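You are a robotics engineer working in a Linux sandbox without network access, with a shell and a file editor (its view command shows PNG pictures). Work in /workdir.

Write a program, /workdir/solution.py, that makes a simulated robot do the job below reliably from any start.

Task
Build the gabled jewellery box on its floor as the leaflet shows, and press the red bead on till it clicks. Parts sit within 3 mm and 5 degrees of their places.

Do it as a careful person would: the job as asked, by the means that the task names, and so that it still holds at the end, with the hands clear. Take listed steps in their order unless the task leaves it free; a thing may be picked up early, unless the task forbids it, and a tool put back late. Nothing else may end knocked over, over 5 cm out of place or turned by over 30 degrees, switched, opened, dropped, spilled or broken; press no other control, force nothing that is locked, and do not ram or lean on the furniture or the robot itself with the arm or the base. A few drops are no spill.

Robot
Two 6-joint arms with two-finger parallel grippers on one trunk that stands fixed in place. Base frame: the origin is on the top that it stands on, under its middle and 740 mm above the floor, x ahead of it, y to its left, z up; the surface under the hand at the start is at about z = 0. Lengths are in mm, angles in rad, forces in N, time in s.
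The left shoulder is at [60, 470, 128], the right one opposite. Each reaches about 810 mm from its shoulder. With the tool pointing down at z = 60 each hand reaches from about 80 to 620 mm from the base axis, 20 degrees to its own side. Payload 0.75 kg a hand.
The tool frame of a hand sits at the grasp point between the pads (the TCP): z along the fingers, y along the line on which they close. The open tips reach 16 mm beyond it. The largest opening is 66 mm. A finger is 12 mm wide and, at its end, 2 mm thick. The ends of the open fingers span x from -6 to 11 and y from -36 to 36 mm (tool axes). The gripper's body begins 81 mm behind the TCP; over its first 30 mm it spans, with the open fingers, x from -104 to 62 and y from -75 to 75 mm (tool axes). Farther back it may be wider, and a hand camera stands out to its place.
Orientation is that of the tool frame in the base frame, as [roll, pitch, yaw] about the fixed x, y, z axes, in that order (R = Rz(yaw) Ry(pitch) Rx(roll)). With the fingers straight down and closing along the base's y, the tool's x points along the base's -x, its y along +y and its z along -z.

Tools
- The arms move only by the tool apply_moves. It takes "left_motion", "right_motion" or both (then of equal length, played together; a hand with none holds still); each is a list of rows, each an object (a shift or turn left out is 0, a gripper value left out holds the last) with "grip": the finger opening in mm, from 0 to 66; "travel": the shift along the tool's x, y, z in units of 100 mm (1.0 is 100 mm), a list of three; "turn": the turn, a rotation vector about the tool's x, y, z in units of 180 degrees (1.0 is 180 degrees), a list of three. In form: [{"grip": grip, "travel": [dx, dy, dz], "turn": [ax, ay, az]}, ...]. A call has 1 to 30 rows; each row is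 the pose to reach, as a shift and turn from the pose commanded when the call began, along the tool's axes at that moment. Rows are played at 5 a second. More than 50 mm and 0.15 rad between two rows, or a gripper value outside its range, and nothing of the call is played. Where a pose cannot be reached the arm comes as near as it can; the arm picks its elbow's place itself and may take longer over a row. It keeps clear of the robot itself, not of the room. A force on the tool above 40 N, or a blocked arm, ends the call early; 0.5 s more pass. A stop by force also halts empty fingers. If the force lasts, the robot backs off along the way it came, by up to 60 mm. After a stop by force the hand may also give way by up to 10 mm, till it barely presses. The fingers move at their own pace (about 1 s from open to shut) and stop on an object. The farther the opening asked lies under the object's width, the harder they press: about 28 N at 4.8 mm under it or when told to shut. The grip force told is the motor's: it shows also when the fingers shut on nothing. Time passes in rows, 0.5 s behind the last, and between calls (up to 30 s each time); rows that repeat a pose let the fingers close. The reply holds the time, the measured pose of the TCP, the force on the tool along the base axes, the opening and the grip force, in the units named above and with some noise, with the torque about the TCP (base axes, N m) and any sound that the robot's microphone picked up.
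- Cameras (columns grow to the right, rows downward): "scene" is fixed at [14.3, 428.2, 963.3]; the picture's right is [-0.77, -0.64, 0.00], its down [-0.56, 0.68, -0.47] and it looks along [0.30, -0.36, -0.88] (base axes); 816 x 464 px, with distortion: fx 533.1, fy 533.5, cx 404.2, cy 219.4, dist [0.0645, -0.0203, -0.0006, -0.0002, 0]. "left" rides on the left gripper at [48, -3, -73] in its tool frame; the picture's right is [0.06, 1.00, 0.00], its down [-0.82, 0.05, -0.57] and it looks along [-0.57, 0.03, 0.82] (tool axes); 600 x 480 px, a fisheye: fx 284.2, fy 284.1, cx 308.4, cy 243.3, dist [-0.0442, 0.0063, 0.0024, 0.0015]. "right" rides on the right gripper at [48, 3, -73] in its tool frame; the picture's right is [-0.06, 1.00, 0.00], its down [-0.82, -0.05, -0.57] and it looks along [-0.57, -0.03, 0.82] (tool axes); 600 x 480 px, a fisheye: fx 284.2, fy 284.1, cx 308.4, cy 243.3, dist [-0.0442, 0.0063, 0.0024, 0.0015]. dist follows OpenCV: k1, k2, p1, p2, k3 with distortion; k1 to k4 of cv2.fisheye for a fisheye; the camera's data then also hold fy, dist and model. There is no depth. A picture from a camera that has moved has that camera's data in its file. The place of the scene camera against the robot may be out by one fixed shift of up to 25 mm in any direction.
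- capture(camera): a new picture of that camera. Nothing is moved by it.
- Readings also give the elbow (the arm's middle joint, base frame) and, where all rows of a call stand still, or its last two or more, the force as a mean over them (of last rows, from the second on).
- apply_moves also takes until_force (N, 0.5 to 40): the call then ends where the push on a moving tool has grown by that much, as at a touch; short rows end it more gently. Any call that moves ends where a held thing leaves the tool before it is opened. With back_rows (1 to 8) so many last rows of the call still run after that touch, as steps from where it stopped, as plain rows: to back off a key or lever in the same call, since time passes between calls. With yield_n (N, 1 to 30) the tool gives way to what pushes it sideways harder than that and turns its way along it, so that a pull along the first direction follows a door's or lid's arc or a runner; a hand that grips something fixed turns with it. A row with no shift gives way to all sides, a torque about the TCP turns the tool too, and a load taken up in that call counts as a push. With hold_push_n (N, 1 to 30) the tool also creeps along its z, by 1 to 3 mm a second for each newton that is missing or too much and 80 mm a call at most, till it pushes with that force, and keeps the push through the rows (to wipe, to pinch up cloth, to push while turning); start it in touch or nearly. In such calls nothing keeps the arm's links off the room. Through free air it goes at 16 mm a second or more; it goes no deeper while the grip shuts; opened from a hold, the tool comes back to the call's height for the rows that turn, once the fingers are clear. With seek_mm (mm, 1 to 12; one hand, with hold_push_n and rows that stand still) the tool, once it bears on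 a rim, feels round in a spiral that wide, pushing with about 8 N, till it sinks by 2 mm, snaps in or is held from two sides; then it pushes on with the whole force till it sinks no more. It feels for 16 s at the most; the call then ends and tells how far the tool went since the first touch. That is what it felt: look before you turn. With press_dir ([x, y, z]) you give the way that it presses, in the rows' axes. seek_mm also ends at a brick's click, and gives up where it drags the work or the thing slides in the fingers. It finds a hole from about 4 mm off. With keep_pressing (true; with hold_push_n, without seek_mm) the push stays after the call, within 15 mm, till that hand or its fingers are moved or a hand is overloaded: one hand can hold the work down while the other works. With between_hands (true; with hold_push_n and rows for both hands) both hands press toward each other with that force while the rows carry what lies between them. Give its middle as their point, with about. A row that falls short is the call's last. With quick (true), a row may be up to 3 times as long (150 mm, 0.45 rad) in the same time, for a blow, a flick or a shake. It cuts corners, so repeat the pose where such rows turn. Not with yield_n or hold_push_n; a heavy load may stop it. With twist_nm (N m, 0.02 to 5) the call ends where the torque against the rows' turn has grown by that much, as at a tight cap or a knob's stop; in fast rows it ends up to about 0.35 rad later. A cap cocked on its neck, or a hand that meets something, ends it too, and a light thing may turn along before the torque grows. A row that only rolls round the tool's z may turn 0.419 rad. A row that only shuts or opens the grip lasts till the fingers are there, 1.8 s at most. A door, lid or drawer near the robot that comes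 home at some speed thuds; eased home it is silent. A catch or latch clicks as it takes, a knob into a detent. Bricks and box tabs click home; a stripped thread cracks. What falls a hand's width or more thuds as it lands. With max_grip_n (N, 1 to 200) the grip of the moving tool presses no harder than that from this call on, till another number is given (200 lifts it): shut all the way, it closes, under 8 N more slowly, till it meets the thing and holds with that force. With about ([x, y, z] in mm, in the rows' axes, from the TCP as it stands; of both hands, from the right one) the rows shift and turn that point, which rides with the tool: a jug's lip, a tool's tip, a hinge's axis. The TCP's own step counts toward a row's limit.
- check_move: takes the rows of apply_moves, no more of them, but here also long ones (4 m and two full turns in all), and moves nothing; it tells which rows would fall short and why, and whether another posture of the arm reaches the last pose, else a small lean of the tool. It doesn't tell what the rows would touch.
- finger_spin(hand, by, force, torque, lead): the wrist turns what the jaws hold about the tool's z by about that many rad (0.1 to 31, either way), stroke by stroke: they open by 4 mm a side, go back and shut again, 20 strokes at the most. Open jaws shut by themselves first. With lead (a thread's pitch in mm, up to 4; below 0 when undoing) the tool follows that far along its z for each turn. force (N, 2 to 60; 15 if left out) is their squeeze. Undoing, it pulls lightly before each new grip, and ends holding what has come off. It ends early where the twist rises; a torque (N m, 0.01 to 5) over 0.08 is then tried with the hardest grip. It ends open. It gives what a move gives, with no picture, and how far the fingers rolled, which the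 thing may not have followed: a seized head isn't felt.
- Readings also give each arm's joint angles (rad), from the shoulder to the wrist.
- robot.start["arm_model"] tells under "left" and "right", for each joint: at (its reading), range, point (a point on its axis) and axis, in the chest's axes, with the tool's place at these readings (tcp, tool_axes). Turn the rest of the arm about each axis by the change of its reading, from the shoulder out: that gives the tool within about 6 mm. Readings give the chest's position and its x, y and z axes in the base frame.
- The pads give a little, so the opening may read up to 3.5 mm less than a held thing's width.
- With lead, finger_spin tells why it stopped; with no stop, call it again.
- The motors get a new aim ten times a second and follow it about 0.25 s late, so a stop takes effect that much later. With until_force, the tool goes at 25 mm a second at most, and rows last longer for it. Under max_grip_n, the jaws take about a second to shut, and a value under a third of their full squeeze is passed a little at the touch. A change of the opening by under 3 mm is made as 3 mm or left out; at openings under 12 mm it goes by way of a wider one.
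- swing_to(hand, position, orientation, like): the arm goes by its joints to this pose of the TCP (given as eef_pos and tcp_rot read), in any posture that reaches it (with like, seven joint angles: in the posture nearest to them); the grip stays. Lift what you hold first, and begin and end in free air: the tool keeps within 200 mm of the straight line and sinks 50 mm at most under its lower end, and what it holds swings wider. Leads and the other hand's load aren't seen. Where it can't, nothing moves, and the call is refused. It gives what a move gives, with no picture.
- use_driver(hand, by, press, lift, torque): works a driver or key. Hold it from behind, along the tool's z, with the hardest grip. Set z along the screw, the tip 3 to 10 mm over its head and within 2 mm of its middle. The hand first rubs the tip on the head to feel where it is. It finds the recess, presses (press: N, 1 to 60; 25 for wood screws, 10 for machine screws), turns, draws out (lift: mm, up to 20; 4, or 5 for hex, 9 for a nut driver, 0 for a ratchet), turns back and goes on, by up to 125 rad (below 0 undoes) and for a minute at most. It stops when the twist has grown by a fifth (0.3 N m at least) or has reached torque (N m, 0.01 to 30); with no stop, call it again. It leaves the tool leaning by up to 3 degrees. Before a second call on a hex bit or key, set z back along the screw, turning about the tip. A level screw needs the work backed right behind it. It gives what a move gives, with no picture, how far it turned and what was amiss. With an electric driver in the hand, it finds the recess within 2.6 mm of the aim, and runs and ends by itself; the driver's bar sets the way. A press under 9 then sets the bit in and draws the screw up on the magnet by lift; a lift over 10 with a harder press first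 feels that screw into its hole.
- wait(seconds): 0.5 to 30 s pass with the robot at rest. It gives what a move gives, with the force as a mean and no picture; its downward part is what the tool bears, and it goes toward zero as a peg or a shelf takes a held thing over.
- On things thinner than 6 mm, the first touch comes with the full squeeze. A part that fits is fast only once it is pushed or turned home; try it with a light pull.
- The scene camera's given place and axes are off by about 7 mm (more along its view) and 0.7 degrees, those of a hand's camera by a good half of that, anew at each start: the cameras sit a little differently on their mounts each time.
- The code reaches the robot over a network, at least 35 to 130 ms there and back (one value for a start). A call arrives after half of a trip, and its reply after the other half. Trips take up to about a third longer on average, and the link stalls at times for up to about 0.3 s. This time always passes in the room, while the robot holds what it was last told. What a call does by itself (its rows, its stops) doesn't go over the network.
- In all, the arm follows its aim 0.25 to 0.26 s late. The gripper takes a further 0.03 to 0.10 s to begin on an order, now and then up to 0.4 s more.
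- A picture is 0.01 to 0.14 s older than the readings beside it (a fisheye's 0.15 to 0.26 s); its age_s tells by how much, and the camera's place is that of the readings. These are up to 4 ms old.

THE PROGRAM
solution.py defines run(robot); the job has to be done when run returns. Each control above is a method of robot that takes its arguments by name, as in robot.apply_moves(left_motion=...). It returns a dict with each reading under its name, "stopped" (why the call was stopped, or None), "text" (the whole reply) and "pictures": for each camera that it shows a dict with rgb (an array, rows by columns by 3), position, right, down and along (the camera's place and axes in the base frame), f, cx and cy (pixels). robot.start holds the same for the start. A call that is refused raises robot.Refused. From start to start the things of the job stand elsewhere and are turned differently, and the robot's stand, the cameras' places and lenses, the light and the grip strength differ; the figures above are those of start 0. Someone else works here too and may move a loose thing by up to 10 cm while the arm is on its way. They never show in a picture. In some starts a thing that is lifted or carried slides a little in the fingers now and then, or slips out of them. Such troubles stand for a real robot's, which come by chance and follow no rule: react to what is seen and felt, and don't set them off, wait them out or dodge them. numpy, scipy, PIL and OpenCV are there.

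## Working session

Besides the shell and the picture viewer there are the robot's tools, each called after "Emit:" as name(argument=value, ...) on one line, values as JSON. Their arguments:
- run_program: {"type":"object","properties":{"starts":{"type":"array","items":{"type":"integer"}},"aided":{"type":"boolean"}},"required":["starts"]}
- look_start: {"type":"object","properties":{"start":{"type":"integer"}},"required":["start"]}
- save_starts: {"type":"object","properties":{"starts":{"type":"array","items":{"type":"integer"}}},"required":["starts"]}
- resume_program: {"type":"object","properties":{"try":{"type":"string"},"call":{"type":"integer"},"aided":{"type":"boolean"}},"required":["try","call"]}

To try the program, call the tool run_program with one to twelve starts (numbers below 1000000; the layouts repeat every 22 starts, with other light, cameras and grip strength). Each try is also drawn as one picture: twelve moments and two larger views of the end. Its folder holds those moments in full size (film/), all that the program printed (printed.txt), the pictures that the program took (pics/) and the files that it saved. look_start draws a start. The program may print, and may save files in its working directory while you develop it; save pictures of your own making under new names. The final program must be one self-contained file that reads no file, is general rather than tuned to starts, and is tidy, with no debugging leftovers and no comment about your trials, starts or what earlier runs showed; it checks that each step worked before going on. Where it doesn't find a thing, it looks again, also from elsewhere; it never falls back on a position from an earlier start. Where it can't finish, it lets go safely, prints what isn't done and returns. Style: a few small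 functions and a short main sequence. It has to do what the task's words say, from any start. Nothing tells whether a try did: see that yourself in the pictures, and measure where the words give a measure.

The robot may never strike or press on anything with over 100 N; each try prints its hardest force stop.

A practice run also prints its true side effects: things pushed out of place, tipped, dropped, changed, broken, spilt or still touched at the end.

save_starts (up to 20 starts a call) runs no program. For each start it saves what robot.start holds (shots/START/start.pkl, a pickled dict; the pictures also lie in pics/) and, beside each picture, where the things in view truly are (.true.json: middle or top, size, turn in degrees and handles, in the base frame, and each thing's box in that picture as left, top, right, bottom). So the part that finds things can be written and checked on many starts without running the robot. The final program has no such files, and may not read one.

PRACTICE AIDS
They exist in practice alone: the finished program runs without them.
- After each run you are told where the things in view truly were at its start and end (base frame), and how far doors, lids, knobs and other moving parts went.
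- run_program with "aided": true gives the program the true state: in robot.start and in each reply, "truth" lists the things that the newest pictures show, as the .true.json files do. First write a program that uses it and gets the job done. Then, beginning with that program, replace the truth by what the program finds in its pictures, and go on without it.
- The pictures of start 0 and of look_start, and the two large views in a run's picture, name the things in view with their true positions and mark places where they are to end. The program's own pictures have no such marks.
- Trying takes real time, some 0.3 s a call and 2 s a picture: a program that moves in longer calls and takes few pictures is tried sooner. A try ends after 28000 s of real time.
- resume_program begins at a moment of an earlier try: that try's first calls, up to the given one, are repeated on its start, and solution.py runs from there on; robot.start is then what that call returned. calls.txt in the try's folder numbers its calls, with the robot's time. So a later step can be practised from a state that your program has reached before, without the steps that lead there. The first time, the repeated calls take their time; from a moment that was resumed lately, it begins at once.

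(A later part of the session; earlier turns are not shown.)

```bash
cd /workdir; cat src/40_arm.py src/90_main.py
```

```text
# ---------------------------------------------------------------- the arms

UPPER_ARM, FOREARM, HAND, BEND = 305.85, 300., 199.7, 0.196
LOWEST = np.array([-2.9, -1.7, 0.1, -2.9, 0.05, -2.9])
HIGHEST = np.array([2.9, 1.17, 3.0, 2.9, 2.1, 2.9])
STIFFNESS = 1000. * np.array([82, 250, 250, 58, 105, 12])
RUN_UP = np.array([(-2, 4, 20), (-5, 11, 28), (-5, 11, 28), (-3, 6, 20), (-1, 1.5, 13), (0, 0, 8), (0, 0, 7), (0, 0, 7),
                   (0, 0, 3.5), (0, 0, 0)])
SLEEVE = lathe(*[(38, z) for z in range(-30, 340, 20)], sides=10)
CALIBRATION_SPREAD = np.array([80, 80, 6, 0.03, 0.03, 0.2] + [0.05] * 6 + [4, 4, 4, 0.008, 0.008, 0.008])


def chain(q):
    """Elbow, wrist and tool pose, seen from the shoulder."""
    angle = np.moveaxis(np.degrees(q), -1, 0)
    waist = turn(Z, angle[0])
    forearm = waist @ turn(Y, angle[1] + angle[2])
    R = forearm @ turn(Z, angle[3]) @ turn(Y, angle[4]) @ turn(Z, angle[5])
    elbow = (waist @ turn(Y, angle[1] + np.degrees(BEND)))[..., 2] * UPPER_ARM
    wrist = elbow + forearm[..., 2] * FOREARM
    return elbow, wrist, pose(R, wrist + R[..., 2] * HAND)


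def solve_chain(T):
    """Joint angles for tool poses seen from the shoulder."""
    wrist = T[..., :3, 3] - HAND * T[..., :3, 2]
    span = norm(wrist, axis=-1)
    fold = np.arccos(np.clip((span ** 2 - UPPER_ARM ** 2 - FOREARM ** 2) / (2 * UPPER_ARM * FOREARM), -1, 1))
    lean = np.arccos(wrist[..., 2] / span) - np.arctan2(FOREARM * np.sin(fold), UPPER_ARM + FOREARM * np.cos(fold))
    waist = np.arctan2(wrist[..., 1], wrist[..., 0])
    W = np.swapaxes(turn(Z, np.degrees(waist)) @ turn(Y, np.degrees(lean + fold)), -1, -2) @ T[..., :3, :3]
    return np.stack([waist, lean - BEND, fold + BEND, np.arctan2(W[..., 1, 2], W[..., 0, 2]),
                     np.arccos(np.clip(W[..., 2, 2], -1, 1)), np.arctan2(W[..., 2, 1], -W[..., 2, 0])], -1)


def sag_and_friction(q):
    """How far the motors' aim has to lie beyond q for the arm's weight, and to make a joint move."""
    elbow, wrist, tool = chain(q)
    load = norm((elbow + wrist + 0.5 * tool[:3, 3])[:2]) / 1000
    return np.radians([(0, -1.4 * load, -0.6, 0, -0.1, 0), (0.3, 0.15 + 0.7 * load, 0.5, 0.2, 0.2, 0.2)])


def droop(q, heading):
    sag, friction = sag_and_friction(q)
    return sag + friction * heading


def give(q, force):
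    """How far the motors' aim has to lie beyond q for the tool to push with a force."""
    slopes = (chain(q + 1e-5 * np.eye(6))[2] - chain(q)[2])[:, :3, 3] / 1e-5
    return slopes @ force / STIFFNESS


class Trouble(Exception):
    """A part of the work did not go as planned."""


class Arm:
    """One arm. Its readings differ from the truth by a calibration that it learns from its own pictures."""

    def __init__(self, robot, side):
        self.robot, self.side, self.sign = robot, side, 1 if side == 'left' else -1
        self.shoulder = pose(p=(60, 470 * self.sign, 128))
        self.mirror = np.array([-self.sign, 1, 1, -self.sign, 1, -self.sign])
        self.heading, self.bias, self.pushing, self.clicked = np.zeros(6), 0, False, False
        self.read(robot.start)
        self.aim = self.q
        self.mount = inv(self.shoulder @ chain(self.q)[2]) @ picture_pose(robot.start['pictures'][side])
        self.errors, self.sightings = np.zeros(18), []
        self.load, self.grasp, self.opening, self.setbacks, self.tries = None, None, 66, 0, []

    def read(self, reply):
        R = Rotation.from_euler('xyz', reply[self.side + '_tcp_rot']).as_matrix()
        self.q = solve_chain(inv(self.shoulder) @ pose(R, reply[self.side + '_eef_pos']))
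        self.gap, self.force = reply[self.side + '_finger_gap'], np.array(reply[self.side + '_wrist_force'])
        self.clicked |= any(sound in reply.get('text', '') for sound in ('click', 'snap'))
        return reply

    def moved(self, reply, aim):
        """Takes note of a motion's reply; a call that is cut short leaves the aim where the tool is."""
        self.read(reply)
        self.aim = aim
        if reply['stopped'] or 'out of reach' in reply['text']:
            self.aim, self.heading, self.pushing = self.q, np.zeros(6), False
            raise Trouble(reply['stopped'] or f'the {self.side} arm fell short')
        return reply

    def root(self, errors=None):
        return pose(p=(-350, 70, 0)) @ self.shoulder @ twist((self.errors if errors is None else errors)[:6])

    def tool(self, q=None, errors=None):
        errors = self.errors if errors is None else errors
        return self.root(errors) @ chain((self.q if q is None else q) + errors[6:12])[2]

    def camera(self, q=None, errors=None):
        errors = self.errors if errors is None else errors
        return self.tool(q, errors) @ self.mount @ twist(errors[12:])

    def joints(self, T):
        return solve_chain(inv(self.root()) @ T) - self.errors[6:12]

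    def learn(self, view):
        """Refits the calibration with the camera's pose that a view has given."""
        variance = inv(view.information + np.diag([1e-3] * 3 + [10] * 3)) + np.diag([0.15] * 3 + [3e-6] * 3)
        self.sightings.append((view.q, inv(view.T), np.linalg.cholesky(inv(variance)).T))
        q, seen, weights = (np.array(column) for column in zip(*self.sightings))

        def misfit(errors):
            miss = np.einsum('nij,nj->ni', weights, untwist(seen @ self.camera(q, errors)))
            miss /= (1 + (miss * miss).sum(1, keepdims=True) / 20) ** 0.25
            return np.r_[miss.ravel(), errors / CALIBRATION_SPREAD]
        self.errors = least_squares(misfit, self.errors, x_scale=CALIBRATION_SPREAD, max_nfev=8).x

    def strain(self, q):
        """0 for an easy posture, growing toward full stretch, the joints' ends and a straight wrist; inf beyond."""
        span = (UPPER_ARM + FOREARM) * np.cos((q[..., 2] + min(self.errors[8], 0) - BEND) / 2)
        room = np.minimum(q - LOWEST, HIGHEST - q).min(-1)
        shares = np.stack([(span - 540) / 58, 1 - room / 0.25, (0.65 - q[..., 4]) / 0.4])
        return np.where(shares.max(0) < 1, (np.maximum(shares, 0) ** 2).sum(0), np.inf)

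    def postures(self, T, rise=0):
        """The joint angles for tool poses, and the strain of moving between them and poses higher by rise."""
        q, raised = self.joints(T), self.joints(shifted(T, rise * Z))
        return q, np.where(np.abs(raised - q).max(-1) < 1, np.maximum(self.strain(q), self.strain(raised)), np.inf)

    def swing(self, q):
        """Goes straight through joint space to q, in halves where the whole way is refused."""
        heading = np.clip(self.heading + (q - self.q) / 0.01, -1, 1)
        aim = q + droop(q, heading)
        T = self.shoulder @ chain(aim)[2]
        try:
            reply = self.robot.swing_to(hand=self.side, position=T[:3, 3].tolist(),
                                        orientation=Rotation.from_matrix(T[:3, :3]).as_euler('xyz').tolist(),
                                        like=np.insert(aim * self.mirror, 2, 0).tolist())
        except self.robot.Refused as refusal:
            if np.abs(q - self.q).max() < 0.3:
                raise Trouble(f'the {self.side} arm cannot swing on: {refusal}') from None
            self.swing((self.q + q) / 2)
            return self.swing(q)
        self.heading = heading
        self.moved(reply, aim)

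    def play(self, aims):
        """Leads the motors' aim through these joint angles, in rows that are short enough."""
        path = [self.aim]
        for aim in aims:
            distance, angle = gap_between(chain(path[-1])[2], chain(aim)[2])
            self.heading = np.clip(self.heading + (aim - path[-1]) / sag_and_friction(aim)[1], -1, 1)
            path += list(np.linspace(path[-1], aim, int(max(distance / 35, angle / 6)) + 2)[1:])
        for k in range(1, len(path), 30):
            steps = untwist(inv(chain(self.aim)[2]) @ chain(np.array(path[k:k + 30]))[2])
            rows = [{'travel': (x[:3] / 100).tolist(), 'turn': (x[3:] / np.pi).tolist()} for x in steps]
            self.moved(self.send(rows), path[k:k + 30][-1])

    def send(self, rows):
        try:
            return self.robot.apply_moves(**{self.side + '_motion': rows})
        except self.robot.Refused as refusal:
            raise Trouble(f'the {self.side} arm cannot move on: {refusal}') from None

    def follow(self, poses, pushes=0):
        """Goes through poses, allowing for sag and friction, and for the forces with which the tool is to push."""
        last, heading, aims = self.q, self.heading, []
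        if not self.pushing:
            self.bias = self.aim - last - droop(last, heading)
        for q, push in zip(self.joints(poses), np.broadcast_to(pushes, (len(poses), 3))):
            heading = np.clip(heading + (q - last) / 0.003, -1, 1)
            aims.append(q + droop(q, heading) + self.bias + give(q, push))
            last = q
        self.pushing = np.any(push)
        self.play(aims)

    def slide(self, T, push=0):
        """Goes along a straight line to T."""
        distance, angle = gap_between(self.tool(), T)
        count = int(min(max(distance / 15, angle / 4) + 1, 30))
        self.follow(between(self.tool(), T, np.arange(1, count + 1) / count), push)

    def back_off(self, way):
        self.slide(shifted(self.tool(), way))

    def aim_for(self, T):
        """The motors' aim for a pose nearby, if sag and friction stay as they are."""
        return self.aim + self.joints(T) - self.q

    def aim_along(self, way):
        """The motors' aim that shifts the tool, and does not turn it."""
        shift = chain(self.joints(shifted(self.tool(), way)))[2] - chain(self.q)[2]
        return solve_chain(shifted(chain(self.aim)[2], shift[..., :3, 3]))

    def outward(self):
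        return unit((self.tool() - self.root())[:3, 3] * [1, 1, 0])

    def around(self, aim, offsets):
        """Aims at offsets from an aim, which are given outward from the shoulder, across, and up."""
        T = chain(aim)[2]
        out = unit(T[:3, 3] * [1, 1, 0])
        return solve_chain(shifted(T, offsets @ np.array([out, np.cross(Z, out), Z])))

    def come_down(self, aim):
        """Backs off, up and aside, and comes in to an aim, so that the joints' friction acts alike each time."""
        self.play([self.aim_along(12 * Z), *self.around(aim, RUN_UP)])

    def sink(self, way):
        self.play(self.aim_along(np.outer((0.3, 0.6, 0.85, 1), way)))

    def stir(self, way, radius):
        """Goes round in a spiral about an aim that is shifted by way; a part that has caught on a rim slips in."""
        radii, angles = radius * np.r_[np.linspace(0.4, 1, 9), np.linspace(1, 0, 17)], np.arange(26) * np.pi / 3
        self.play(self.around(self.aim_along(way), np.c_[radii * np.sin(angles), radii * np.cos(angles), 0 * radii]))

    def bear(self, force):
        """Lets the blocked tool bear straight down with this force."""
        change = give(self.q, (self.force - force * Z) * [0.5, 0.5, 1])
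        self.play(self.aim + np.outer((0.25, 0.5, 0.75, 1), change))
        self.rest()
        sag, friction = sag_and_friction(self.q)
        self.heading = np.clip((self.aim - self.q - sag) / friction, -1, 1)

    def grip(self, opening):
        self.read(self.send([{'grip': float(opening)}]))

    def rest(self, seconds=0.5):
        self.heading = 0.85 * self.heading
        return self.read(self.robot.wait(seconds=seconds))

    def look(self, other, spread=(1, 0.004)):
        picture = self.robot.capture(camera=self.side)['pictures'][self.side]
        view = View(picture, self.camera(), spread, self.hand() + other.hand())
        view.q, view.arm = self.q, self
        return view

    def hand(self):
        return hand_parts(self.tool(), self.gap)

    def forearm(self, q):
        """Points on a sleeve round the forearm."""
        elbow, wrist, _ = chain(q + self.errors[6:12])
        axis = unit(wrist - elbow)
        side = unit(np.cross(axis, Z))
        return apply(self.root() @ pose(np.c_[side, np.cross(axis, side), axis], elbow), SLEEVE)


# ---------------------------------------------------------------- the job

EFFORTS = 45


def build(shop, steps):
    """Works on the first step that is not done, till all are or one has had all its efforts."""
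    while undone := [step for step in steps if step.part not in shop.fixed]:
        step = undone[0]
        step.efforts += 1
        if step.efforts > EFFORTS:
            raise Trouble(f'the {step.kind} could not be put in')
        try:
            shop.work_on(step)
        except Trouble as trouble:
            print(f'{step.kind}: {trouble}')
            shop.recover(trouble, step)


def run(robot):
    shop, steps = Workshop(robot), instructions()
    try:
        shop.find_missing(shop.calibrate())
        build(shop, steps)
    except Trouble as trouble:
        print(f'Giving up: {trouble}')
    shop.clear_away()
    undone = [step.kind for step in steps if step.part not in shop.fixed]
    print(f'Not done: {", ".join(undone)}.' if undone else 'The box is built and its bead is pressed on.')
```

```bash
cd /workdir; sed -n 1,280p src/50_plan.py
```

```text
# ---------------------------------------------------------------- keeping clear

SHELF, BACK_WALL = 610, 290
TRUNK = lathe(*[(50, z) for z in range(0, 700, 15)])
PEDESTAL = lathe(*[(110, z) for z in (0, 25)], *[(75, z) for z in range(40, 190, 15)], sides=32)


@functools.cache
def hand_points(gap, dense=25):
    """Points on a hand, which lie densely from the fingertips to so far behind the TCP."""
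    points = np.vstack([part.points() for part in hand_parts(pose(), gap)])
    return np.vstack([thinned(points, 13), points[points[:, 2] > -dense]])


def carried_points(gap, part, held):
    """Points on a hand and on the part that it holds, if any, in the tool's frame."""
    load = [apply(inv(held), thinned(part.shape.points, 8))] if part else []
    return np.vstack([hand_points(round(gap)), *load])


class Room:
    """All that one arm has to keep clear of: the parts, the trunk, and the other arm in some postures."""

    def __init__(self, arm, parts, other=None, postures=()):
        robot = [apply(arm.root() @ inv(arm.shoulder), TRUNK)]
        for q in postures:
            robot += [other.forearm(q), apply(other.tool(q), hand_points(round(other.gap)))]
        self.arm, self.robot = arm, cKDTree(np.vstack(robot))
        self.own_base = cKDTree(apply(shifted(arm.root(), -128 * Z), PEDESTAL))
        self.things = cKDTree(np.vstack([part.points() for part in parts]), balanced_tree=False)

    def clearance(self, points, most=26):
        """Distance from points to the furniture and the things, or to a margin round the robot."""
        near = [tree.query(points, distance_upper_bound=most + margin)[0].min() - margin
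                for tree, margin in ((self.things, 0), (self.robot, 25), (self.own_base, 10))]
        return min(*near, points[:, 2].min(), SHELF - points[:, 2].max(), BACK_WALL - points[:, 0].max(), most)

    def clearance_at(self, q, load):
        """The clearance of the forearm and of load, which are points that ride with the tool."""
        return min(self.clearance(apply(self.arm.tool(q), load)), self.clearance(self.arm.forearm(q)))

    def passable(self, a, b, load, needed):
        """Whether the swing from a to b keeps the needed clearance."""
        way = travel_between(*self.arm.tool(np.array([np.linspace(a, b, 9)[:-1], np.linspace(a, b, 9)[1:]]))).sum()
        qs = np.linspace(a, b, int(way / 14) + 3)[1:]
        return all(self.clearance_at(q, load) > needed(q) for q in RANDOM.permutation(qs))

    def retreats(self, q):
        """Postures farther from the work than q."""
        T = self.arm.tool(q)
        axes = [Z, unit((self.arm.root() - T)[:3, 3] * [1, 1, 0])]
        ways = np.array([(40, 0), (50, 50), (100, 0), (110, 90), (200, 40), (220, 170)]) @ axes
        return np.vstack([self.arm.joints(shifted(T, ways)), q - np.outer((0.12, 0.3, 0.6), np.eye(6)[1])])

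    def low_road(self, ends, load):
        """Free postures that bring the tool near the straight line between where it is in two postures."""
        shares, (a, b) = np.arange(0, 1, 0.2)[:, None], self.arm.tool(ends)[:, :3, 3]
        T = self.arm.tool(ends[0] + shares * (ends[1] - ends[0]))
        T[:, :3, 3] = a + shares * (b - a)
        qs = self.arm.joints(shifted(T[:, None], block((-45, 0, 45), (0,), (-30, 0, 30, 70)))).reshape(-1, 6)
        return [q for q in qs if self.arm.strain(q) < np.inf and self.clearance_at(q, load) > 23]

    def hazards(self, stops):
        """Lengths of the swings between stops, which count more up high, near the board's edges and over other things."""
        qs = np.linspace(stops[:, None], stops[None], 7)
        places = self.arm.tool(qs)[..., :3, 3]
        x, y, z = np.moveaxis(places[1:] + places[:-1], -1, 0) / 2
        cluttered = np.isfinite(self.things.query(np.stack([x, y, 0 * z + 48], -1), distance_upper_bound=33)[0])
        harm = abs(z) / 60 + np.maximum(abs(x + 30) - 60, 0) / 20 + 3 * ((abs(x) < 80) & (abs(y) < 120)) + cluttered
        return (norm(np.diff(places, axis=0), axis=-1) * harm).sum(0)

    def route(self, goal, load):
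        """Postures to swing through in order to get to goal, or None. A part is carried where a fall would do least harm."""
        ends = np.array([self.arm.q, goal])
        tools, clear = self.arm.tool(ends), np.array([self.clearance_at(q, load) for q in ends])
        detours = ends.mean(0) + RANDOM.standard_normal((8, 6)) * 0.4 - 0.5 * np.eye(6)[1]
        stops = np.vstack([self.retreats(ends[0]), self.retreats(ends[1]), detours])
        stops = np.vstack([ends, stops[((LOWEST < stops) & (stops < HIGHEST)).all(1)]])
        if self.arm.load:
            stops = np.vstack([stops, *self.low_road(ends, load)])
        costs = self.hazards(stops) / 150 if self.arm.load else 0
        for least, growth in ((25, 0.15), (12, 0.15), (8, 0.04)):
            def needed(q):
                return min(least, *(clear + growth * travel_between(tools, self.arm.tool(q)))) - 2
            route = clear[1] > 0 and shortest_way(stops, lambda a, b: self.passable(a, b, load, needed), costs)
            if route:
                return route
        return None


def travel_between(A, B):
    """About how far the farthest point of a hand goes between two tool poses."""
    distance, degrees = gap_between(A, B)
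    return distance + 2 * degrees


def shortest_way(stops, passable, costs=0):
    """The shortest chain of passable steps from the first of the stops to the second, or None."""
    costs, proven = costs + np.abs(stops - stops[:, None]).max(2) + 0.5, set()
    while True:
        before, way = dijkstra(costs, indices=0, return_predecessors=True)[1], [1]
        while way[0] > 0:
            way.insert(0, before[way[0]])
        if way[0] < 0:
            return None
        for step in itertools.pairwise(way):
            if step not in proven and not passable(*stops[list(step)]):
                costs[step] = 0
                break
            proven.add(step)
        else:
            return list(stops[way[1:]])


# ---------------------------------------------------------------- grasps

def pinches(xs, ys, zs, axes, width):
    return [(point, axis, width) for point in itertools.product(xs, ys, zs) for axis in axes]


PAD = np.array([2., 0., 9.])
LIFT, HOVER, SLACK, SCOOP = 45., 28., 12, 50
ASKEW = ((0, 0), (15, 0), (26, 0), (33, 0), (33, 3), (42, 3))
AROUND = [turn(Z, degrees) @ X for degrees in range(0, 180, 30)]
PINCHES = {'post': pinches([0], [0], [52, 64], [X, Y], 16),
           'long wall': pinches([0], [0], [15, 60], [X], 5), 'short wall': pinches([0], [0], [15, 60], [X], 5),
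           'insert': pinches([0], [0], [42], [X], 7), 'frame': pinches([0], [0], [19], [X], 16),
           'gable': pinches([0], [0], [28], [X], 5) + pinches([0], [-15, 15], [25], [X], 5),
           'panel': pinches([3], [0], [16], [Y], 22),
           'beam': pinches([0], [0], [10.5], [X], 17) + pinches([0], [0], [20], AROUND, 5),
           'bead': pinches([0], [0], [12.5], AROUND, 16)}
SPARE_PINCHES = {
    'post': pinches([0], [0], [10, 24, 38], [X, Y], 16),
    'long wall': pinches([0], [-70, -40, 0, 40, 70], [5, 70], [X], 5) + pinches([0], [-70, 70], [37.5], [X], 5),
    'short wall': pinches([0], [-31, 0, 31], [5, 70], [X], 5) + pinches([0], [-31, 31], [37.5], [X], 5),
    'insert': pinches([-35, 35], [0], [18], [X], 4) + pinches([0], [-68.5, 68.5], [18], [Y], 4)
    + pinches([-32, 32], [0], [13], [Z], 26) + pinches([0], [-50, 50], [42], [X], 7),
    'frame': pinches([0], [-89, 89], [4], [Z], 8) + pinches([0], [-40, 40], [19], [X], 16),
    'gable': pinches([0], [-20, 20], [20.5], [X], 5) + pinches([0], [-33, 33], [4.5], [X], 5)
    + pinches([0], [0], [-1.7], [X], 5) + pinches([-5.5, 0, 5.5], [0], [54], [Y], 5)
    + pinches([-5.5, 5.5], [0], [-8], [Y], 30),
    'panel': pinches([-26, 26], [-83, -45, 45, 83], [2.5], [Z], 5) + pinches([0], [-83, 83], [2.5], [Z], 5),
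    'beam': pinches([0], [-80, -45, 45, 80], [0, 5.3, 10.5], [X], 17) + pinches([-3, 3], [-80, -35, 35, 80], [5.3], [Z], 11),
    'bead': pinches([0], [0], [12.5], AROUND, 16) + pinches([-3.5], [0], [3.5, 10], [Y], 16)}
TOUCHES = {'post': (8, 38, 45, (90, 270)), 'gable': (2.5, 11, 40, (0, 180)),
           'long wall': (2.5, 37.5, 55, range(0, 360, 45)), 'short wall': (2.5, 37.5, 55, range(0, 360, 45))}


def records(grasps):
    """Each grasp has the tool's pose in the part's frame once it holds, and the pose and opening that it shuts from."""
    fields = [('held', float, (4, 4)), ('start', float, (4, 4)), ('width', float), ('opening', float), ('cost', float)]
    return np.array(grasps, fields).view(np.recarray)


def clears(kind, T, opening):
    return SHAPES[kind].depth(apply(T, hand_points(opening))).max() < -1


def pinch_poses(kind, point, axis, width, degrees):
    """Poses of the tool, so many degrees apart, in which the pads pinch a point and the hand clears the part."""
    down = X if axis[2] else -Z
    axes = np.array([np.c_[np.cross(s * axis, down), s * axis, down] for s in SIGNS])
    poses = pose(axes[:, None] @ turn(Y, np.arange(-180, 180, degrees)), point).reshape(-1, 4, 4) @ pose(p=-PAD)
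    return [T for T in poses if clears(kind, T, width + 3)]


@functools.cache
def usual_grasps(kind):
    """The grasps that are fit for putting a part in. Fingers that come from the side would hide the bead."""
    return records([(T, T, width, width + SLACK, 6 * (width < PINCHES[kind][0][2]) + abs(point[1]) / 10)
                    for point, axis, width in PINCHES[kind] for T in pinch_poses(kind, point, axis, width, 5)
                    if kind != 'bead' or T[2, 2] < -0.85])


@functools.cache
def all_grasps(kind):
    return records(usual_grasps(kind).tolist() + [
        (T, T, width, width + SLACK, 2)
        for point, axis, width in SPARE_PINCHES[kind] for T in pinch_poses(kind, point, axis, width, 10)])


@functools.cache
def narrow_grasps(kind):
    return records([(T, T, width, width + SLACK / 2, cost + 2) for T, _, width, _, cost in all_grasps(kind).tolist()])


@functools.cache
def scoops(kind):
    """Grasps that begin askew, with one finger under a free edge, which it lifts as it shuts."""
    found = []
    for grasp, s, (degrees, back) in itertools.product(all_grasps(kind), SIGNS, ASKEW):
        edge = grasp.held @ pose(turn(X, -s * degrees), (0, s * (grasp.width / 2 + 2), 4))
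        start = edge @ pose(p=(0, -s * SCOOP / 2, -4 - back))
        if grasp.cost == 2 and kind != 'bead' and clears(kind, start, SCOOP):
            found.append((grasp.held @ pose(p=-back * Z), start, grasp.width, SCOOP, 2.5 + (degrees / 30) ** 2 + back / 4))
    return records(found)


@functools.cache
def touches(kind):
    """Poses in which both fingertips stand on a long face of a plate or post."""
    half, level, opening, azimuths = TOUCHES[kind]
    found = []
    for side, azimuth, tilt in itertools.product(QUARTERS[::1 + (kind in PLATES)], azimuths, range(-30, 46, 15)):
        T = side @ pose(turn(Y, 90) @ pointing(azimuth, tilt), (-half, 0, level)) @ pose(p=(-2, 0, -17 - 0.09 * abs(tilt)))
        found.append((T, T, 0, opening, (tilt / 80) ** 2))
    return records(found)


def pokes():
    """Poses in which the shut fingertips stand on top of the bead."""
    poses = [pose(pointing(azimuth, tilt), (16.5 + tilt / 15) * Z) @ pose(p=(-2, 0, -16))
             for azimuth in range(0, 360, 15) for tilt in range(0, 31, 5)]
    return records([(T, T, 0, 0, 10 * (1 + T[2, 2])) for T in poses])


def is_usual(kind, held):
    distance, degrees = gap_between(held @ pose(p=PAD), usual_grasps(kind).held @ pose(p=PAD))
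    return ((distance < 12) & (degrees < 18)).any()


# ---------------------------------------------------------------- getting hold of a part

def awkwardness(T):
    """Grows as the hand's camera comes to lie above the fingers, where they hide what is under them."""
    return 2 * np.maximum(T[..., 2, 0], 0) + 0.5 * np.maximum(T[..., 2, 2] + 0.6, 0)


def way_out(T):
    """Straight up for fingers that stand side by side, else back along them."""
    return Z if abs(T[2, 1]) < 0.3 and T[2, 2] < 0 else -T[:3, 2]


def headroom(T, opening):
    points = apply(T, hand_points(opening, 85))
    return (points[:, 2] - ground(points)).min()


def tightness(room, T, q, rise, opening):
    """Grows as the hand comes near to something on its way in to T, or as it shuts there; inf if it is too near."""
    if headroom(T, opening) < -0.7:
        return np.inf
    hand, shutting = hand_points(opening, 85), (1, 0.7, 0.4, 0.1) if opening == SCOOP else (1,)
    tips, rest = np.vstack([hand[hand[:, 2] > -5] * [1, share, 1] for share in shutting]), hand[hand[:, 2] <= -5]
    near = min(room.clearance(apply(T, rest), 14), room.clearance(apply(shifted(T, Z), tips), 10) + 3)
    if near > 4:
        before = np.vstack([apply(shifted(T, away * way_out(T)), hand_points(opening)) for away in (12, 30, rise)])
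        near = min(near, room.clearance(before, 14) + 2 * (way_out(T)[2] < 1), room.clearance(room.arm.forearm(q)) - 10)
    return (max(14 - near, 0) / 8) ** 2 if near > 4 else np.inf


class Holds:
    """The grasps that one arm could get on a part, with the rough cost of getting each, and a closer check."""

    def __init__(self, room, part, grasps, costs=0, check=lambda k: 0, meetings=None):
        self.room, self.arm, self.part, self.grasps, self.meetings = room, room.arm, part, grasps, meetings
        self.costs, self.check = grasps.cost + costs, functools.cache(check)


def holding(room):
    arm = room.arm
    return Holds(room, arm.load, records([(arm.grasp, arm.grasp, arm.opening - SLACK, arm.opening, 0)]))


def taking(room, part, grasps):
    """How an arm could take a part that lies somewhere. A pose that it has tried before counts as worse."""
    starts = part.T @ grasps.start
    q, strain = room.arm.postures(starts, LIFT)
    again = sum(np.exp(-(((starts - T) * [2, 2, 2, 0.05]) ** 2).sum((1, 2))) for T in room.arm.tries)
    return Holds(room, part, grasps, strain + 0.1 * awkwardness(starts) + 2 * again,
                 lambda k: tightness(room, starts[k], q[k], LIFT, grasps.opening[k]))


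def meeting_places(room, part, held, count):
    """Poses in the free air between the arms in which one of them can hold a part, and their costs."""
    places = pose(Rotation.random(1500, RANDOM).as_matrix(), RANDOM.uniform((-170, 20, 200), (-90, 120, 280), (1500, 3)))
    places = places @ part.shape.centred
    q, costs = room.arm.postures(places @ held)
```

```bash
cd /workdir; sed -n 281,500p src/50_plan.py
```

```text
    costs = costs + awkwardness(places @ held) / 4 + gap_between(part.T, places)[1] / 300
    points = thinned(carried_points(0, part, held), 20)
    free = [k for k in np.argsort(costs)[:count] if costs[k] < np.inf and room.clearance_at(q[k], points) > 25]
    return places[free], costs[free]


def receiving(giving, rooms, grasps):
    """How the other arm could take a part out of the hand that a plan has given it to."""
    own, room = sorted(rooms, key=lambda room: room.arm is not giving.arm)
    part, (places, costs) = giving.part, meeting_places(own, giving.part, giving.grasp.held, 250)
    starts = places[:, None] @ grasps.held
    q, strain = room.arm.postures(starts)
    costs = costs[:, None] + strain + awkwardness(starts) / 4
    best = costs.argmin(0)
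    giver, offered = cKDTree(apply(giving.grasp.held, hand_points(giving.grasp.width + SLACK))), cKDTree(part.shape.points)

    def check(k):
        hand = hand_points(grasps.opening[k])
        there, before = apply(grasps.held[k] @ pose(p=np.outer((0, -LIFT), Z)), hand)
        near = min(tree.query(points, distance_upper_bound=55)[0].min() - more
                   for tree, points, more in ((giver, there, 0), (giver, before, 22), (offered, before, -10)))
        return (max(26 - near, 0) / 10) ** 2 if near > 12 and room.clearance_at(q[best[k], k], hand) > 20 else np.inf
    return Holds(room, part, grasps, costs.min(0), check, places[best])


# ---------------------------------------------------------------- plans

class Plan:
    """How one arm gets hold of a part, where it brings it, and what for: to seat, put down, drag, press or hold it."""

    def __init__(self, holds, k, goal, cost, purpose):
        self.arm, self.part, self.grasp = holds.arm, holds.part, holds.grasps[k]
        self.meeting = None if holds.meetings is None else holds.meetings[k]
        self.goal, self.cost, self.purpose = goal, cost, purpose


def plans_to_hold(options):
    """Plans that get hold of a part at all, each unlike those before it, and roughly the easiest first."""
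    found = []
    for cost, i, k in sorted((cost, i, k) for i, holds in enumerate(options) for k, cost in enumerate(holds.costs) if cost < np.inf):
        holds, start = options[i], options[i].grasps.start[k]
        near = [T for arm, T in found if arm is holds.arm and norm((start - T) @ [*PAD, 1]) < 10]
        if len(near) < 4 and all(np.abs(start - T)[:3, :3].max() > 0.5 for T in near) and holds.check(k) < np.inf:
            found.append((holds.arm, start))
            yield Plan(holds, k, None, cost + holds.check(k), 'hold')


def direct_plan(options, goals, rise=LIFT, purpose='seat'):
    """The easiest plan that brings a part to one of some goals in one grasp, or None."""
    best, least = None, np.inf
    for holds in options:
        ends = goals[:, None] @ holds.grasps.held
        q, strain = holds.arm.postures(ends, rise)
        costs = holds.costs + strain + awkwardness(ends) + gap_between(holds.part.T, goals)[1][:, None] / 600
        for g, k in zip(*np.unravel_index(np.argsort(costs, None)[:400], costs.shape)):
            if costs[g, k] + 0.1 < least and costs[g, k] + holds.check(k) + 0.1 < least:
                cost = costs[g, k] + holds.check(k) + tightness(holds.room, ends[g, k], q[g, k], rise, holds.grasps.opening[k])
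                if cost < least:
                    best, least = Plan(holds, k, goals[g], cost, purpose), cost
    return best


def resting_places(part, room):
    """Poses in which a part would stand flat and free, on the board or on the table before it."""
    spots = np.mgrid[-230:101:25, -250:301:25].reshape(2, -1).T
    places = np.array([at(x, y, 0, degrees) for x, y in spots for degrees in range(0, 360, 30)])
    levels = ground(apply(places, block(*zip(part.shape.low - 5, part.shape.high + 5))))
    places[:, 2, 3] = levels[:, 0] - part.shape.low[2]
    places = places[(np.ptp(levels, axis=1) == 0) & (levels[:, 0] <= BOARD_TOP)]
    near = room.things.query(apply(shifted(places, 12 * Z), thinned(part.shape.points, 14)), distance_upper_bound=11.5)
    return places[np.isinf(near[0]).all(1)]


def ease(arm, poses, held, costs):
    """For each of some poses of a part, the least cost at which an arm gets there with one of some grasps."""
    some = some_of(np.flatnonzero(np.isfinite(costs) & (held[:, :3, 2] @ poses[0, 2, :3] < 0.3)), 30)
    tools = poses[:, None] @ held[some]
    return (arm.postures(tools, LIFT)[1] + 0.5 * awkwardness(tools) + costs[some]).min(1, initial=np.inf)


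def plan_by_way_of_table(options, rooms, goals, rise, lean=np.eye(4)):
    """A plan that puts a part down where an arm can take it anew for its goal, or None."""
    part, found = options[0].part, []
    grasps, places = usual_grasps(part.kind), resting_places(part, rooms[0])
    ends = goals[:, None] @ grasps.held
    costs = np.min([ease(holds.arm, places @ lean, holds.grasps.held, holds.costs) for holds in options], 0)
    costs += np.min([ease(room.arm, places, grasps.held, grasps.cost + (room.arm.postures(ends, rise)[1] + awkwardness(ends)).min(0))
                     for room in rooms], 0)
    for k in np.argsort(costs)[:60]:
        plan = costs[k] < np.inf and direct_plan(options, places[k][None] @ lean, purpose='put down')
        onward = plan and direct_plan([taking(room, new_part(part.kind, places[k]), grasps) for room in rooms], goals, rise)
        if onward:
            plan.cost += onward.cost
            found.append(plan)
        if len(found) > 3:
            break
    return min(found, key=lambda plan: plan.cost, default=None)


def plan_to_right(options, rooms, goals, rise):
    """A plan that sets an overturned bead down so that it tips onto its base, or else onto its side; or None."""
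    leans = [pose(turn(Y, degrees), 9.5 * Z) @ SHAPES['bead'].centred for degrees in (22, 112)]
    return next(filter(None, (plan_by_way_of_table(options, rooms, goals, rise, lean) for lean in leans)), None)


def plan_by_way_of_hands(options, rooms, goals, rise):
    """A plan that gets hold of a part, if possible so that the other arm can take it over for its goal; or None."""
    plans = sorted(itertools.islice(plans_to_hold(options), 30), key=lambda plan: plan.cost)
    for plan in plans[:14]:
        if plan.cost < plans[0].cost + 3 and direct_plan([receiving(plan, rooms, usual_grasps(plan.part.kind))], goals, rise):
            return plan
    return plans[RANDOM.integers(2) % len(plans)] if plans else None


def rescues(rooms, part):
    """All the ways of taking a part from where it lies."""
    choices = [grasps(part.kind) for grasps in (all_grasps, narrow_grasps, scoops)]
    return [taking(room, part, grasps) for room in rooms for grasps in choices if len(grasps)]


class Sliding:
    """Where a lying part can slide to. A stop gives its middle's x and y and its turn, in 100 mm and 100 degrees."""

    def __init__(self, room, part):
        axis = part.T[:3, np.abs(part.T[2, :3]).argmax()]
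        level = Rotation.align_vectors([np.sign(axis[2]) * Z], [axis])[0].as_matrix() @ part.T[:3, :3]
        self.things, self.base, self.start = room.things, part.points()[:, 2].min(), np.r_[part.middle()[:2], 0] / 100
        flat = pose(level) @ part.shape.centred
        self.flat = shifted(flat, -apply(flat, part.shape.corners)[:, 2].min() * Z)
        self.outline = thinned(apply(self.flat, part.shape.points) * [1, 1, 0], 5)

    def ground(self, stop):
        return at(*100 * stop[:2], self.base, 100 * stop[2])

    def crowding(self, stop):
        return np.isfinite(self.things.query(apply(self.ground(stop), self.outline + 9 * Z), distance_upper_bound=7)[0]).sum()

    def passable(self, a, b):
        counts = [self.crowding(stop) for stop in np.linspace(a, b, int(10 * norm(b - a)) + 2)]
        return counts[-1] == 0 and (np.diff(counts) <= 2).all()

    def free(self, stops):
        """Those of some stops, the nearest first, at which the part would lie clear and borne."""
        away = norm(stops - self.start, axis=1)
        borne = self.things.query(np.c_[100 * stops[:, :2], 0 * away + self.base])[0] < 4 + 100 * (self.base < 4)
        return [stops[k] for k in np.argsort(away) if away[k] > 0.08 and borne[k] and self.crowding(stops[k]) == 0]

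    def around(self, reach):
        return self.free(self.start + RANDOM.uniform(-1, 1, (200, 3)) * RANDOM.choice((0.15, 0.5, 1), (200, 3)) * reach)

    def overhanging(self):
        """Stops at which a plate juts out over the board's front edge."""
        turns = (np.arange(0, 360, 45) - np.degrees(np.arctan2(*self.flat[1::-1, 1])) + 180) % 360 - 180
        return self.free(np.array([(BOARD_X[0] + max(-(self.outline @ turn(Z, degrees)[0]).min() - 22, 20), y, degrees)
                                   for degrees in turns if abs(degrees) < 100 for y in range(-300, 381, 20)]) / 100)


def plan_to_drag(rooms, part):
    """A plan that slides a lying part on, along a free way, toward where it can be taken; or None."""
    sliding, options = Sliding(rooms[0], part), [taking(room, part, touches(part.kind)) for room in rooms]
    detours = some_of(sliding.around((1.5, 2.5, 1)), 20)
    ends = sliding.overhanging()[:20] * (part.kind in PLATES)
    if part.kind in ('post', 'gable') or sliding.base > BOARD_TOP + 4:
        ends = some_of(sliding.around(0.9), 20) + ends
    for end in ends:
        way = shortest_way(np.array([sliding.start, end, *detours]), sliding.passable)
        plan = way and direct_plan(options, sliding.ground(way[0])[None] @ sliding.flat, purpose='drag')
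        if plan and any(plans_to_hold(rescues(rooms, new_part(part.kind, sliding.ground(end) @ sliding.flat)))):
            return plan
    return None


def plans_from_rest(rooms, part, step):
    """Plans for a part that lies somewhere, from the plainest to the most roundabout; each may be None."""
    options, rise = [taking(room, part, usual_grasps(part.kind)) for room in rooms], step.depth + HOVER
    if part.kind == 'bead' and step.has_entered(part):
        yield direct_plan([taking(room, part, pokes()) for room in rooms], part.T[None], purpose='press')
    yield direct_plan(options, step.goals_for(part), rise)
    yield part.kind in STEADY and plan_by_way_of_table(options, rooms, step.goals, rise)
    yield part.kind == 'bead' and plan_to_right(rescues(rooms, part), rooms, step.goals, rise)
    yield plan_by_way_of_hands(rescues(rooms, part), rooms, step.goals, rise)
    yield part.kind in TOUCHES and plan_to_drag(rooms, part)


def plans_from_hand(rooms, part, step):
    """Plans for the part that the first room's arm holds, in the same order."""
    arm, options, rise = rooms[0].arm, [holding(rooms[0])], step.depth + HOVER
    kept = Plan(options[0], 0, step.nearest_goal(part.T), 0, 'seat')
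    yield step.has_entered(part) and kept
    yield is_usual(part.kind, arm.grasp) and arm.setbacks < 3 and direct_plan(options, step.goals, rise)
    yield part.kind in STEADY and plan_by_way_of_table(options, rooms, step.goals, rise)
    yield part.kind == 'bead' and plan_to_right(options, rooms, step.goals, rise)
    yield direct_plan([receiving(kept, rooms, usual_grasps(part.kind))], step.goals, rise)
    yield plan_by_way_of_hands([receiving(kept, rooms, all_grasps(part.kind))], rooms, step.goals, rise)
    yield part.kind in STEADY and direct_plan(options, step.goals, rise)


# ---------------------------------------------------------------- choosing viewpoints

def viewpoints(arm, room, target, points, parts, others):
    """Postures, best first, from which an arm's camera sees points near a target, across the views from others."""
    azimuth, tilt, away = (a.ravel() for a in np.meshgrid(range(-180, 180, 10), range(5, 85, 10), (80, 120, 170, 240)))
    T = pose(pointing(azimuth, tilt), target) @ pose(p=-away[:, None] * Z)
    q, strain = arm.postures(T)
    eyes = (T @ arm.mount)[:, :3, 3]
    sight = unit(target - eyes)
    costs = 0.3 * strain + norm(target - eyes, axis=1) / 130 + 2 * (sight[:, 2] + 0.5) ** 2
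    costs += sum(1.5 * (sight @ unit(target - eye)) ** 2 for eye in others)
    found = []
    for k in np.argsort(costs)[:np.isfinite(costs).sum()]:
        if len(found) < 25 and room.clearance_at(q[k], hand_points(66)) > 25:
            hidden = trace(parts, eyes[k], unit(points - eyes[k]))[0] < norm(points - eyes[k], axis=1) - 2
            found.append((costs[k] + 3 * hidden.mean(), k))
    return [q[k] for _, k in sorted(found)]
```

```bash
cd /workdir; sed -n 1,290p src/60_work.py
```

```text
# ---------------------------------------------------------------- the workshop

PARK = ((250, 480, 270), 0, 0)
SURVEY = [((280, 260, 270), -60, -15), ((280, 300, 200), 40, 0), ((310, 130, 200), -90, 15), ((230, 60, 210), -10, 25),
          ((370, 340, 190), -150, 5), ((370, 100, 190), -75, 45), ((210, 280, 190), 15, 35)]
COUNTS = {'frame': 1, 'insert': 1, 'panel': 2, 'long wall': 2, 'short wall': 2, 'gable': 2, 'beam': 1, 'post': 4, 'bead': 1}
HELD_STILL = (1, 0.7, 1, 0.01, 0.02, 0.01)
HELD = (2, 0.7, 2, 0.02, 0.08, 0.02)
LOOSELY_HELD = (4, 1, 4, 0.03, 0.15, 0.03)
IN_SIGHT = (3, 3, 0.7, 0.03, 0.03, 0.04)
AT_REST = (4, 4, 1.5, 0.03, 0.03, 0.08)
TRIALS = (0, 0, 0.7, -0.7, 0, 1.3, -1.3, 0.7, -0.7, 0, 2, -2)
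SURE, EMPTY = 0.4, 1.5


class Lost(Trouble):
    """A part is not where it was thought to be."""

    def __init__(self, part, what='is not where it was'):
        super().__init__(f'the {part.kind} {what}')
        self.part = part


class Workshop:
    """The two arms and what is known of the parts."""

    def __init__(self, robot):
        self.arms = [Arm(robot, 'left'), Arm(robot, 'right')]
        self.parts = standing_parts()
        self.fixed, self.unsure = self.parts[:2], set()

    def holder(self):
        return next((arm for arm in self.arms if arm.load), None)

    def other(self, arm):
        return self.arms[arm is self.arms[0]]

    def without(self, part):
        return [each for each in self.parts if each is not part]

    # ------------------------------------------------------------ getting about

    def posture(self, arm, place, azimuth, tilt):
        """Joint angles for a pose that is given for the left arm in the robot's base frame."""
        T = pose(pointing(azimuth * arm.sign, tilt), np.multiply(place, (1, arm.sign, 1)))
        return solve_chain(inv(arm.shoulder) @ T)

    def room(self, arm):
        return Room(arm, self.without(arm.load), self.other(arm), [self.other(arm).q])

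    def bulk(self, arm):
        return carried_points(arm.gap, arm.load, arm.grasp)

    def route(self, arm, q):
        return self.room(arm).route(q, self.bulk(arm))

    def travel(self, arm, q):
        route = self.route(arm, q)
        if route is None:
            raise Trouble(f'no clear way for the {arm.side} arm')
        for q in route:
            arm.swing(q)
        if arm.load:
            arm.load.T = arm.tool() @ inv(arm.grasp)

    def park(self, arm):
        q = self.posture(arm, *PARK)
        if np.abs(q - arm.q).max() > 0.1:
            self.travel(arm, q)

    # ------------------------------------------------------------ looking

    def look(self, *arms):
        reply = arms[0].rest()
        for arm in self.arms:
            arm.read(reply)
            if arm.load:
                arm.load.T = arm.tool() @ inv(arm.grasp)
        return [arm.look(self.other(arm)) for arm in arms]

    def sight_kit(self, arm):
        """Lets an arm learn from one picture of the kit; gives the view if it has."""
        view, = self.look(arm)
        view.spread = np.repeat((60, 0.1) if len(arm.sightings) < 4 else (5, 0.02), 3)
        locate_camera(view, self.parts, 40 if len(arm.sightings) < 2 else 4)
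        if view.match < SURE:
            return []
        arm.learn(view)
        view.expected, view.spread = view.T, np.repeat((0.3, 0.001), 3)
        return [view]

    def calibrate(self):
        """Lets each arm look at the kit from all sides, and learn from it where its hand truly is."""
        views = []
        for arm in self.arms[::-1]:
            arm.swing(self.posture(arm, *PARK))
        for arm in self.arms:
            for k, (place, azimuth, tilt) in enumerate(SURVEY * 2):
                if len(arm.sightings) < len(SURVEY):
                    with contextlib.suppress(Trouble):
                        arm.swing(self.posture(arm, place + 25 * Z * (k // len(SURVEY)), azimuth, tilt))
                        views += self.sight_kit(arm)
            arm.swing(self.posture(arm, *PARK))
            if len(arm.sightings) < 4:
                raise Trouble(f'the {arm.side} camera does not find the kit')
        self.parts[1].T = leaflet_pose(Evidence(views, self.without(self.parts[1])))
        return views

    def survey(self):
        """Views of the whole table from both hands, from somewhat other places each time."""
        views = []
        for arm in self.arms:
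            self.park(self.other(arm))
            arm.grip(66)
            for place, azimuth, tilt in SURVEY:
                q = self.posture(arm, place + RANDOM.uniform(-25, 25, 3) + 30 * Z, azimuth + RANDOM.uniform(-15, 15), tilt)
                if arm.strain(q) < np.inf and self.room(arm).clearance_at(q, hand_points(66)) > 25 and self.route(arm, q):
                    self.travel(arm, q)
                    views += self.look(arm)
            self.park(arm)
        fit(views, self.parts, reaches=(5, 3), trusted=self.fixed)
        return views

    def missing(self):
        return [kind for kind, count in COUNTS.items() for _ in range(count - sum(p.kind == kind for p in self.parts))]

    def revise(self, part, views):
        """Follows a loose part that has shifted a little, and forgets a part that the views do not show."""
        others, trial = self.without(part), new_part(part.kind, part.T)
        views = best_views(views, part, others, 3)
        quality, = fit(views, others + [trial], {trial: (own_frame(part), AT_REST)}, (8, 5, 3))
        if part in self.fixed:
            if quality < 0.5 * SURE and Evidence(views, others).gain(part) < -300:
                self.fixed.remove(part)
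                self.parts.remove(part)
        elif quality < 0.6 * SURE:
            self.parts.remove(part)
        elif quality > SURE and max(gap_between(part.T, trial.T)) > 3:
            part.T = trial.T

    def find_missing(self, views):
        """Checks the known parts against the views, and searches for all that are missing."""
        for part in self.parts[2:]:
            self.revise(part, views)
        evidence = Evidence(views, self.parts)
        for kind in self.missing():
            part, quality = search(kind, evidence, TABLE)
            if quality > 0.6 * SURE:
                self.parts.append(part)
                self.unsure.add(part)
                evidence.add(part)

    def face(self, arm, room, target, points, parts, others):
        """Brings an arm's camera to a good viewpoint."""
        for q in viewpoints(arm, room, target, points, parts, others):
            if self.route(arm, q):
                return self.travel(arm, q)
        raise Trouble('no place to look from')

    def views_of(self, part):
        """Close views of a part from three sides."""
        arm, views = min(self.arms, key=lambda arm: norm(arm.root()[:3, 3] - part.middle())), []
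        self.park(self.other(arm))
        arm.grip(66)
        for _ in range(3):
            self.face(arm, self.room(arm), part.middle(), thinned(part.points(), 10), self.parts, [v.T[:3, 3] for v in views])
            views += self.look(arm)
        fit(views, self.parts, reaches=(5, 3), trusted=self.fixed)
        return views

    def inspect(self, part):
        """Finds a loose part anew from near by."""
        evidence = Evidence(self.views_of(part), self.without(part))
        found, quality = search(part.kind, evidence, NEARBY + part.middle())
        if quality < 0.8 * SURE:
            raise Lost(part)
        if norm(found.middle() - part.middle()) < 12:
            self.unsure.discard(part)
        part.T = bead_as_it_lies(evidence.views, found.middle()).T if part.kind == 'bead' else found.T
        if part.kind == 'post':
            part.T = as_grooved(evidence.views, part, self.without(part))

    def locate(self, part, views, frame, spread, props={}):
        """Fits a part that lies near where it was thought to be, with its props; searches wider if that fails.

        The bead shows few of its edges, for glare, shadow and fingers, so less is asked of a near fit to it.
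        """
        credit = 0.5 * SURE if part.kind == 'bead' else 0
        expected, fits = part.T, [(0.6 * SURE, {each: each.T for each in [part, *props]})]
        for wide, bonus in ((False, credit), (True, -0.4 * SURE)):
            if wide:
                part.T = Evidence(views, self.without(part)).climb(part.shape, frame, expected, 3 * np.array(spread))
            free = {part: (part.T @ inv(expected) @ frame, spread)}
            for each, (seat, play) in props.items():
                each.T, free[each] = seat, (seat, play)
            quality = fit(views, self.parts, free, (12, 8, 5, 3)[wide:], self.fixed)[0]
            fits.append((quality + bonus, {each: each.T for each in free}))
            if quality + bonus > SURE:
                break
        quality, poses = max(fits, key=lambda tried: tried[0])
        for each, T in poses.items():
            each.T = T
        if poses is fits[0][1]:
            raise Lost(part)
        return quality

    def measure(self, arm, step=None, spread=HELD):
        """Finds, with both cameras, how the part lies in the fingers and where the step's supports stand."""
        views = self.look(arm, self.other(arm))
        self.locate(arm.load, views, arm.tool() @ pose(p=PAD), spread, step.props() if step else {})
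        arm.grasp = inv(arm.load.T) @ arm.tool()
        return views

    def watch(self, arm, part, T, lowest, supports):
        """Brings the other arm's camera to where it sees the part go in at pose T."""
        watcher, there = self.other(arm), new_part(part.kind, T)
        hands = hand_parts(T @ arm.grasp, arm.gap)
        points = np.vstack([thinned(each.points(), 12) for each in [there, *supports]])
        target = there.middle() - 0.25 * np.ptp(there.points()[:, 2]) * Z
        room = Room(watcher, self.parts, arm, arm.joints(between(arm.tool(), lowest @ arm.grasp, [0, 0.5, 1])))
        eye = (T @ arm.grasp @ arm.mount)[:3, 3]
        self.face(watcher, room, target, points, self.without(part) + [there] + hands, [eye])

    def examine(self, arm, step):
        """Finds anew how a part lies in the fingers, with the other hand's camera brought near."""
        part, watcher = arm.load, self.other(arm)
        self.park(watcher)
        watcher.grip(66)
        if not step.is_over(part, 4, 0):
            places = meeting_places(self.room(arm), part, arm.grasp, 40)[0]
            self.travel(arm, arm.joints(places[0] @ arm.grasp))
        self.face(watcher, self.room(watcher), part.middle(), thinned(part.points(), 10), self.parts + arm.hand(), [arm.camera()[:3, 3]])
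        views, others = self.measure(arm, spread=LOOSELY_HELD), self.without(part)
        part.T = as_grooved(views, part, others) if part.kind == 'post' else likeliest_twin(part, Evidence(views, others).gain).T
        arm.grasp = inv(part.T) @ arm.tool()
        self.unsure.discard(part)

    # ------------------------------------------------------------ handling

    def reach_for(self, plan):
        """Brings the open fingers to a part, after a look whether that still lies where it did; gives the way back."""
        arm, part, grasp = plan.arm, plan.part, plan.grasp
        planned = part.T
        way = -(planned @ grasp.start)[:3, 2] if self.holder() else way_out(planned @ grasp.start)
        arm.tries.append(planned @ grasp.start)
        arm.grip(grasp.opening)
        self.travel(arm, arm.joints(shifted(planned @ grasp.start, LIFT * way)))
        view, = self.look(arm)
        self.locate(part, [view], sight_frame(view, part), IN_SIGHT)
        if np.greater(gap_between(planned, part.T), 8).any():
            raise Lost(part, 'has moved')
        T = part.T @ grasp.start
        arm.slide(shifted(T, 14 * way))
        arm.slide(T, -3 * Z * (plan.purpose == 'drag' or headroom(T, grasp.opening) < 2))
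        if gap_between(arm.tool(), T)[0] > 6:
            arm.back_off(LIFT * way)
            raise Lost(part)
        return way

    def take(self, plan, step):
        """Takes a part from where it lies, or out of the other hand."""
        arm, part, grasp, giver = plan.arm, plan.part, plan.grasp, self.holder()
        self.park(arm if giver else self.other(arm))
        if giver:
            self.travel(giver, giver.joints(plan.meeting @ giver.grasp))
        way, askew = self.reach_for(plan), grasp.opening == SCOOP
        arm.grip(0)
        if not max(grasp.width - 4.5, EMPTY) < arm.gap < grasp.width + 2 + 12 * askew:
            arm.grip(grasp.opening)
            arm.back_off(LIFT * way)
            raise Lost(part)
        x = untwist(inv(part.T @ grasp.start @ pose(p=PAD)) @ arm.tool() @ pose(p=PAD)) * [1, 0, 1, 0, 1, 0]
        arm.load, arm.grasp = part, grasp.held @ pose(p=PAD) @ twist(x) @ pose(p=-PAD)
        arm.opening, arm.setbacks = grasp.width + SLACK, 0
        if giver:
            giver.load = None
            giver.grip(giver.opening)
            giver.back_off(-LIFT * giver.tool()[:3, 2])
        elif not step.has_entered(part):
            arm.back_off((LIFT + 30 * askew) * Z)

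    def drag(self, plan):
        """Slides a lying plate under two fingertips."""
        arm, part = plan.arm, plan.part
        self.park(self.other(arm))
        self.reach_for(plan)
        self.unsure.add(part)
        start, part.T = part.T, plan.goal
```

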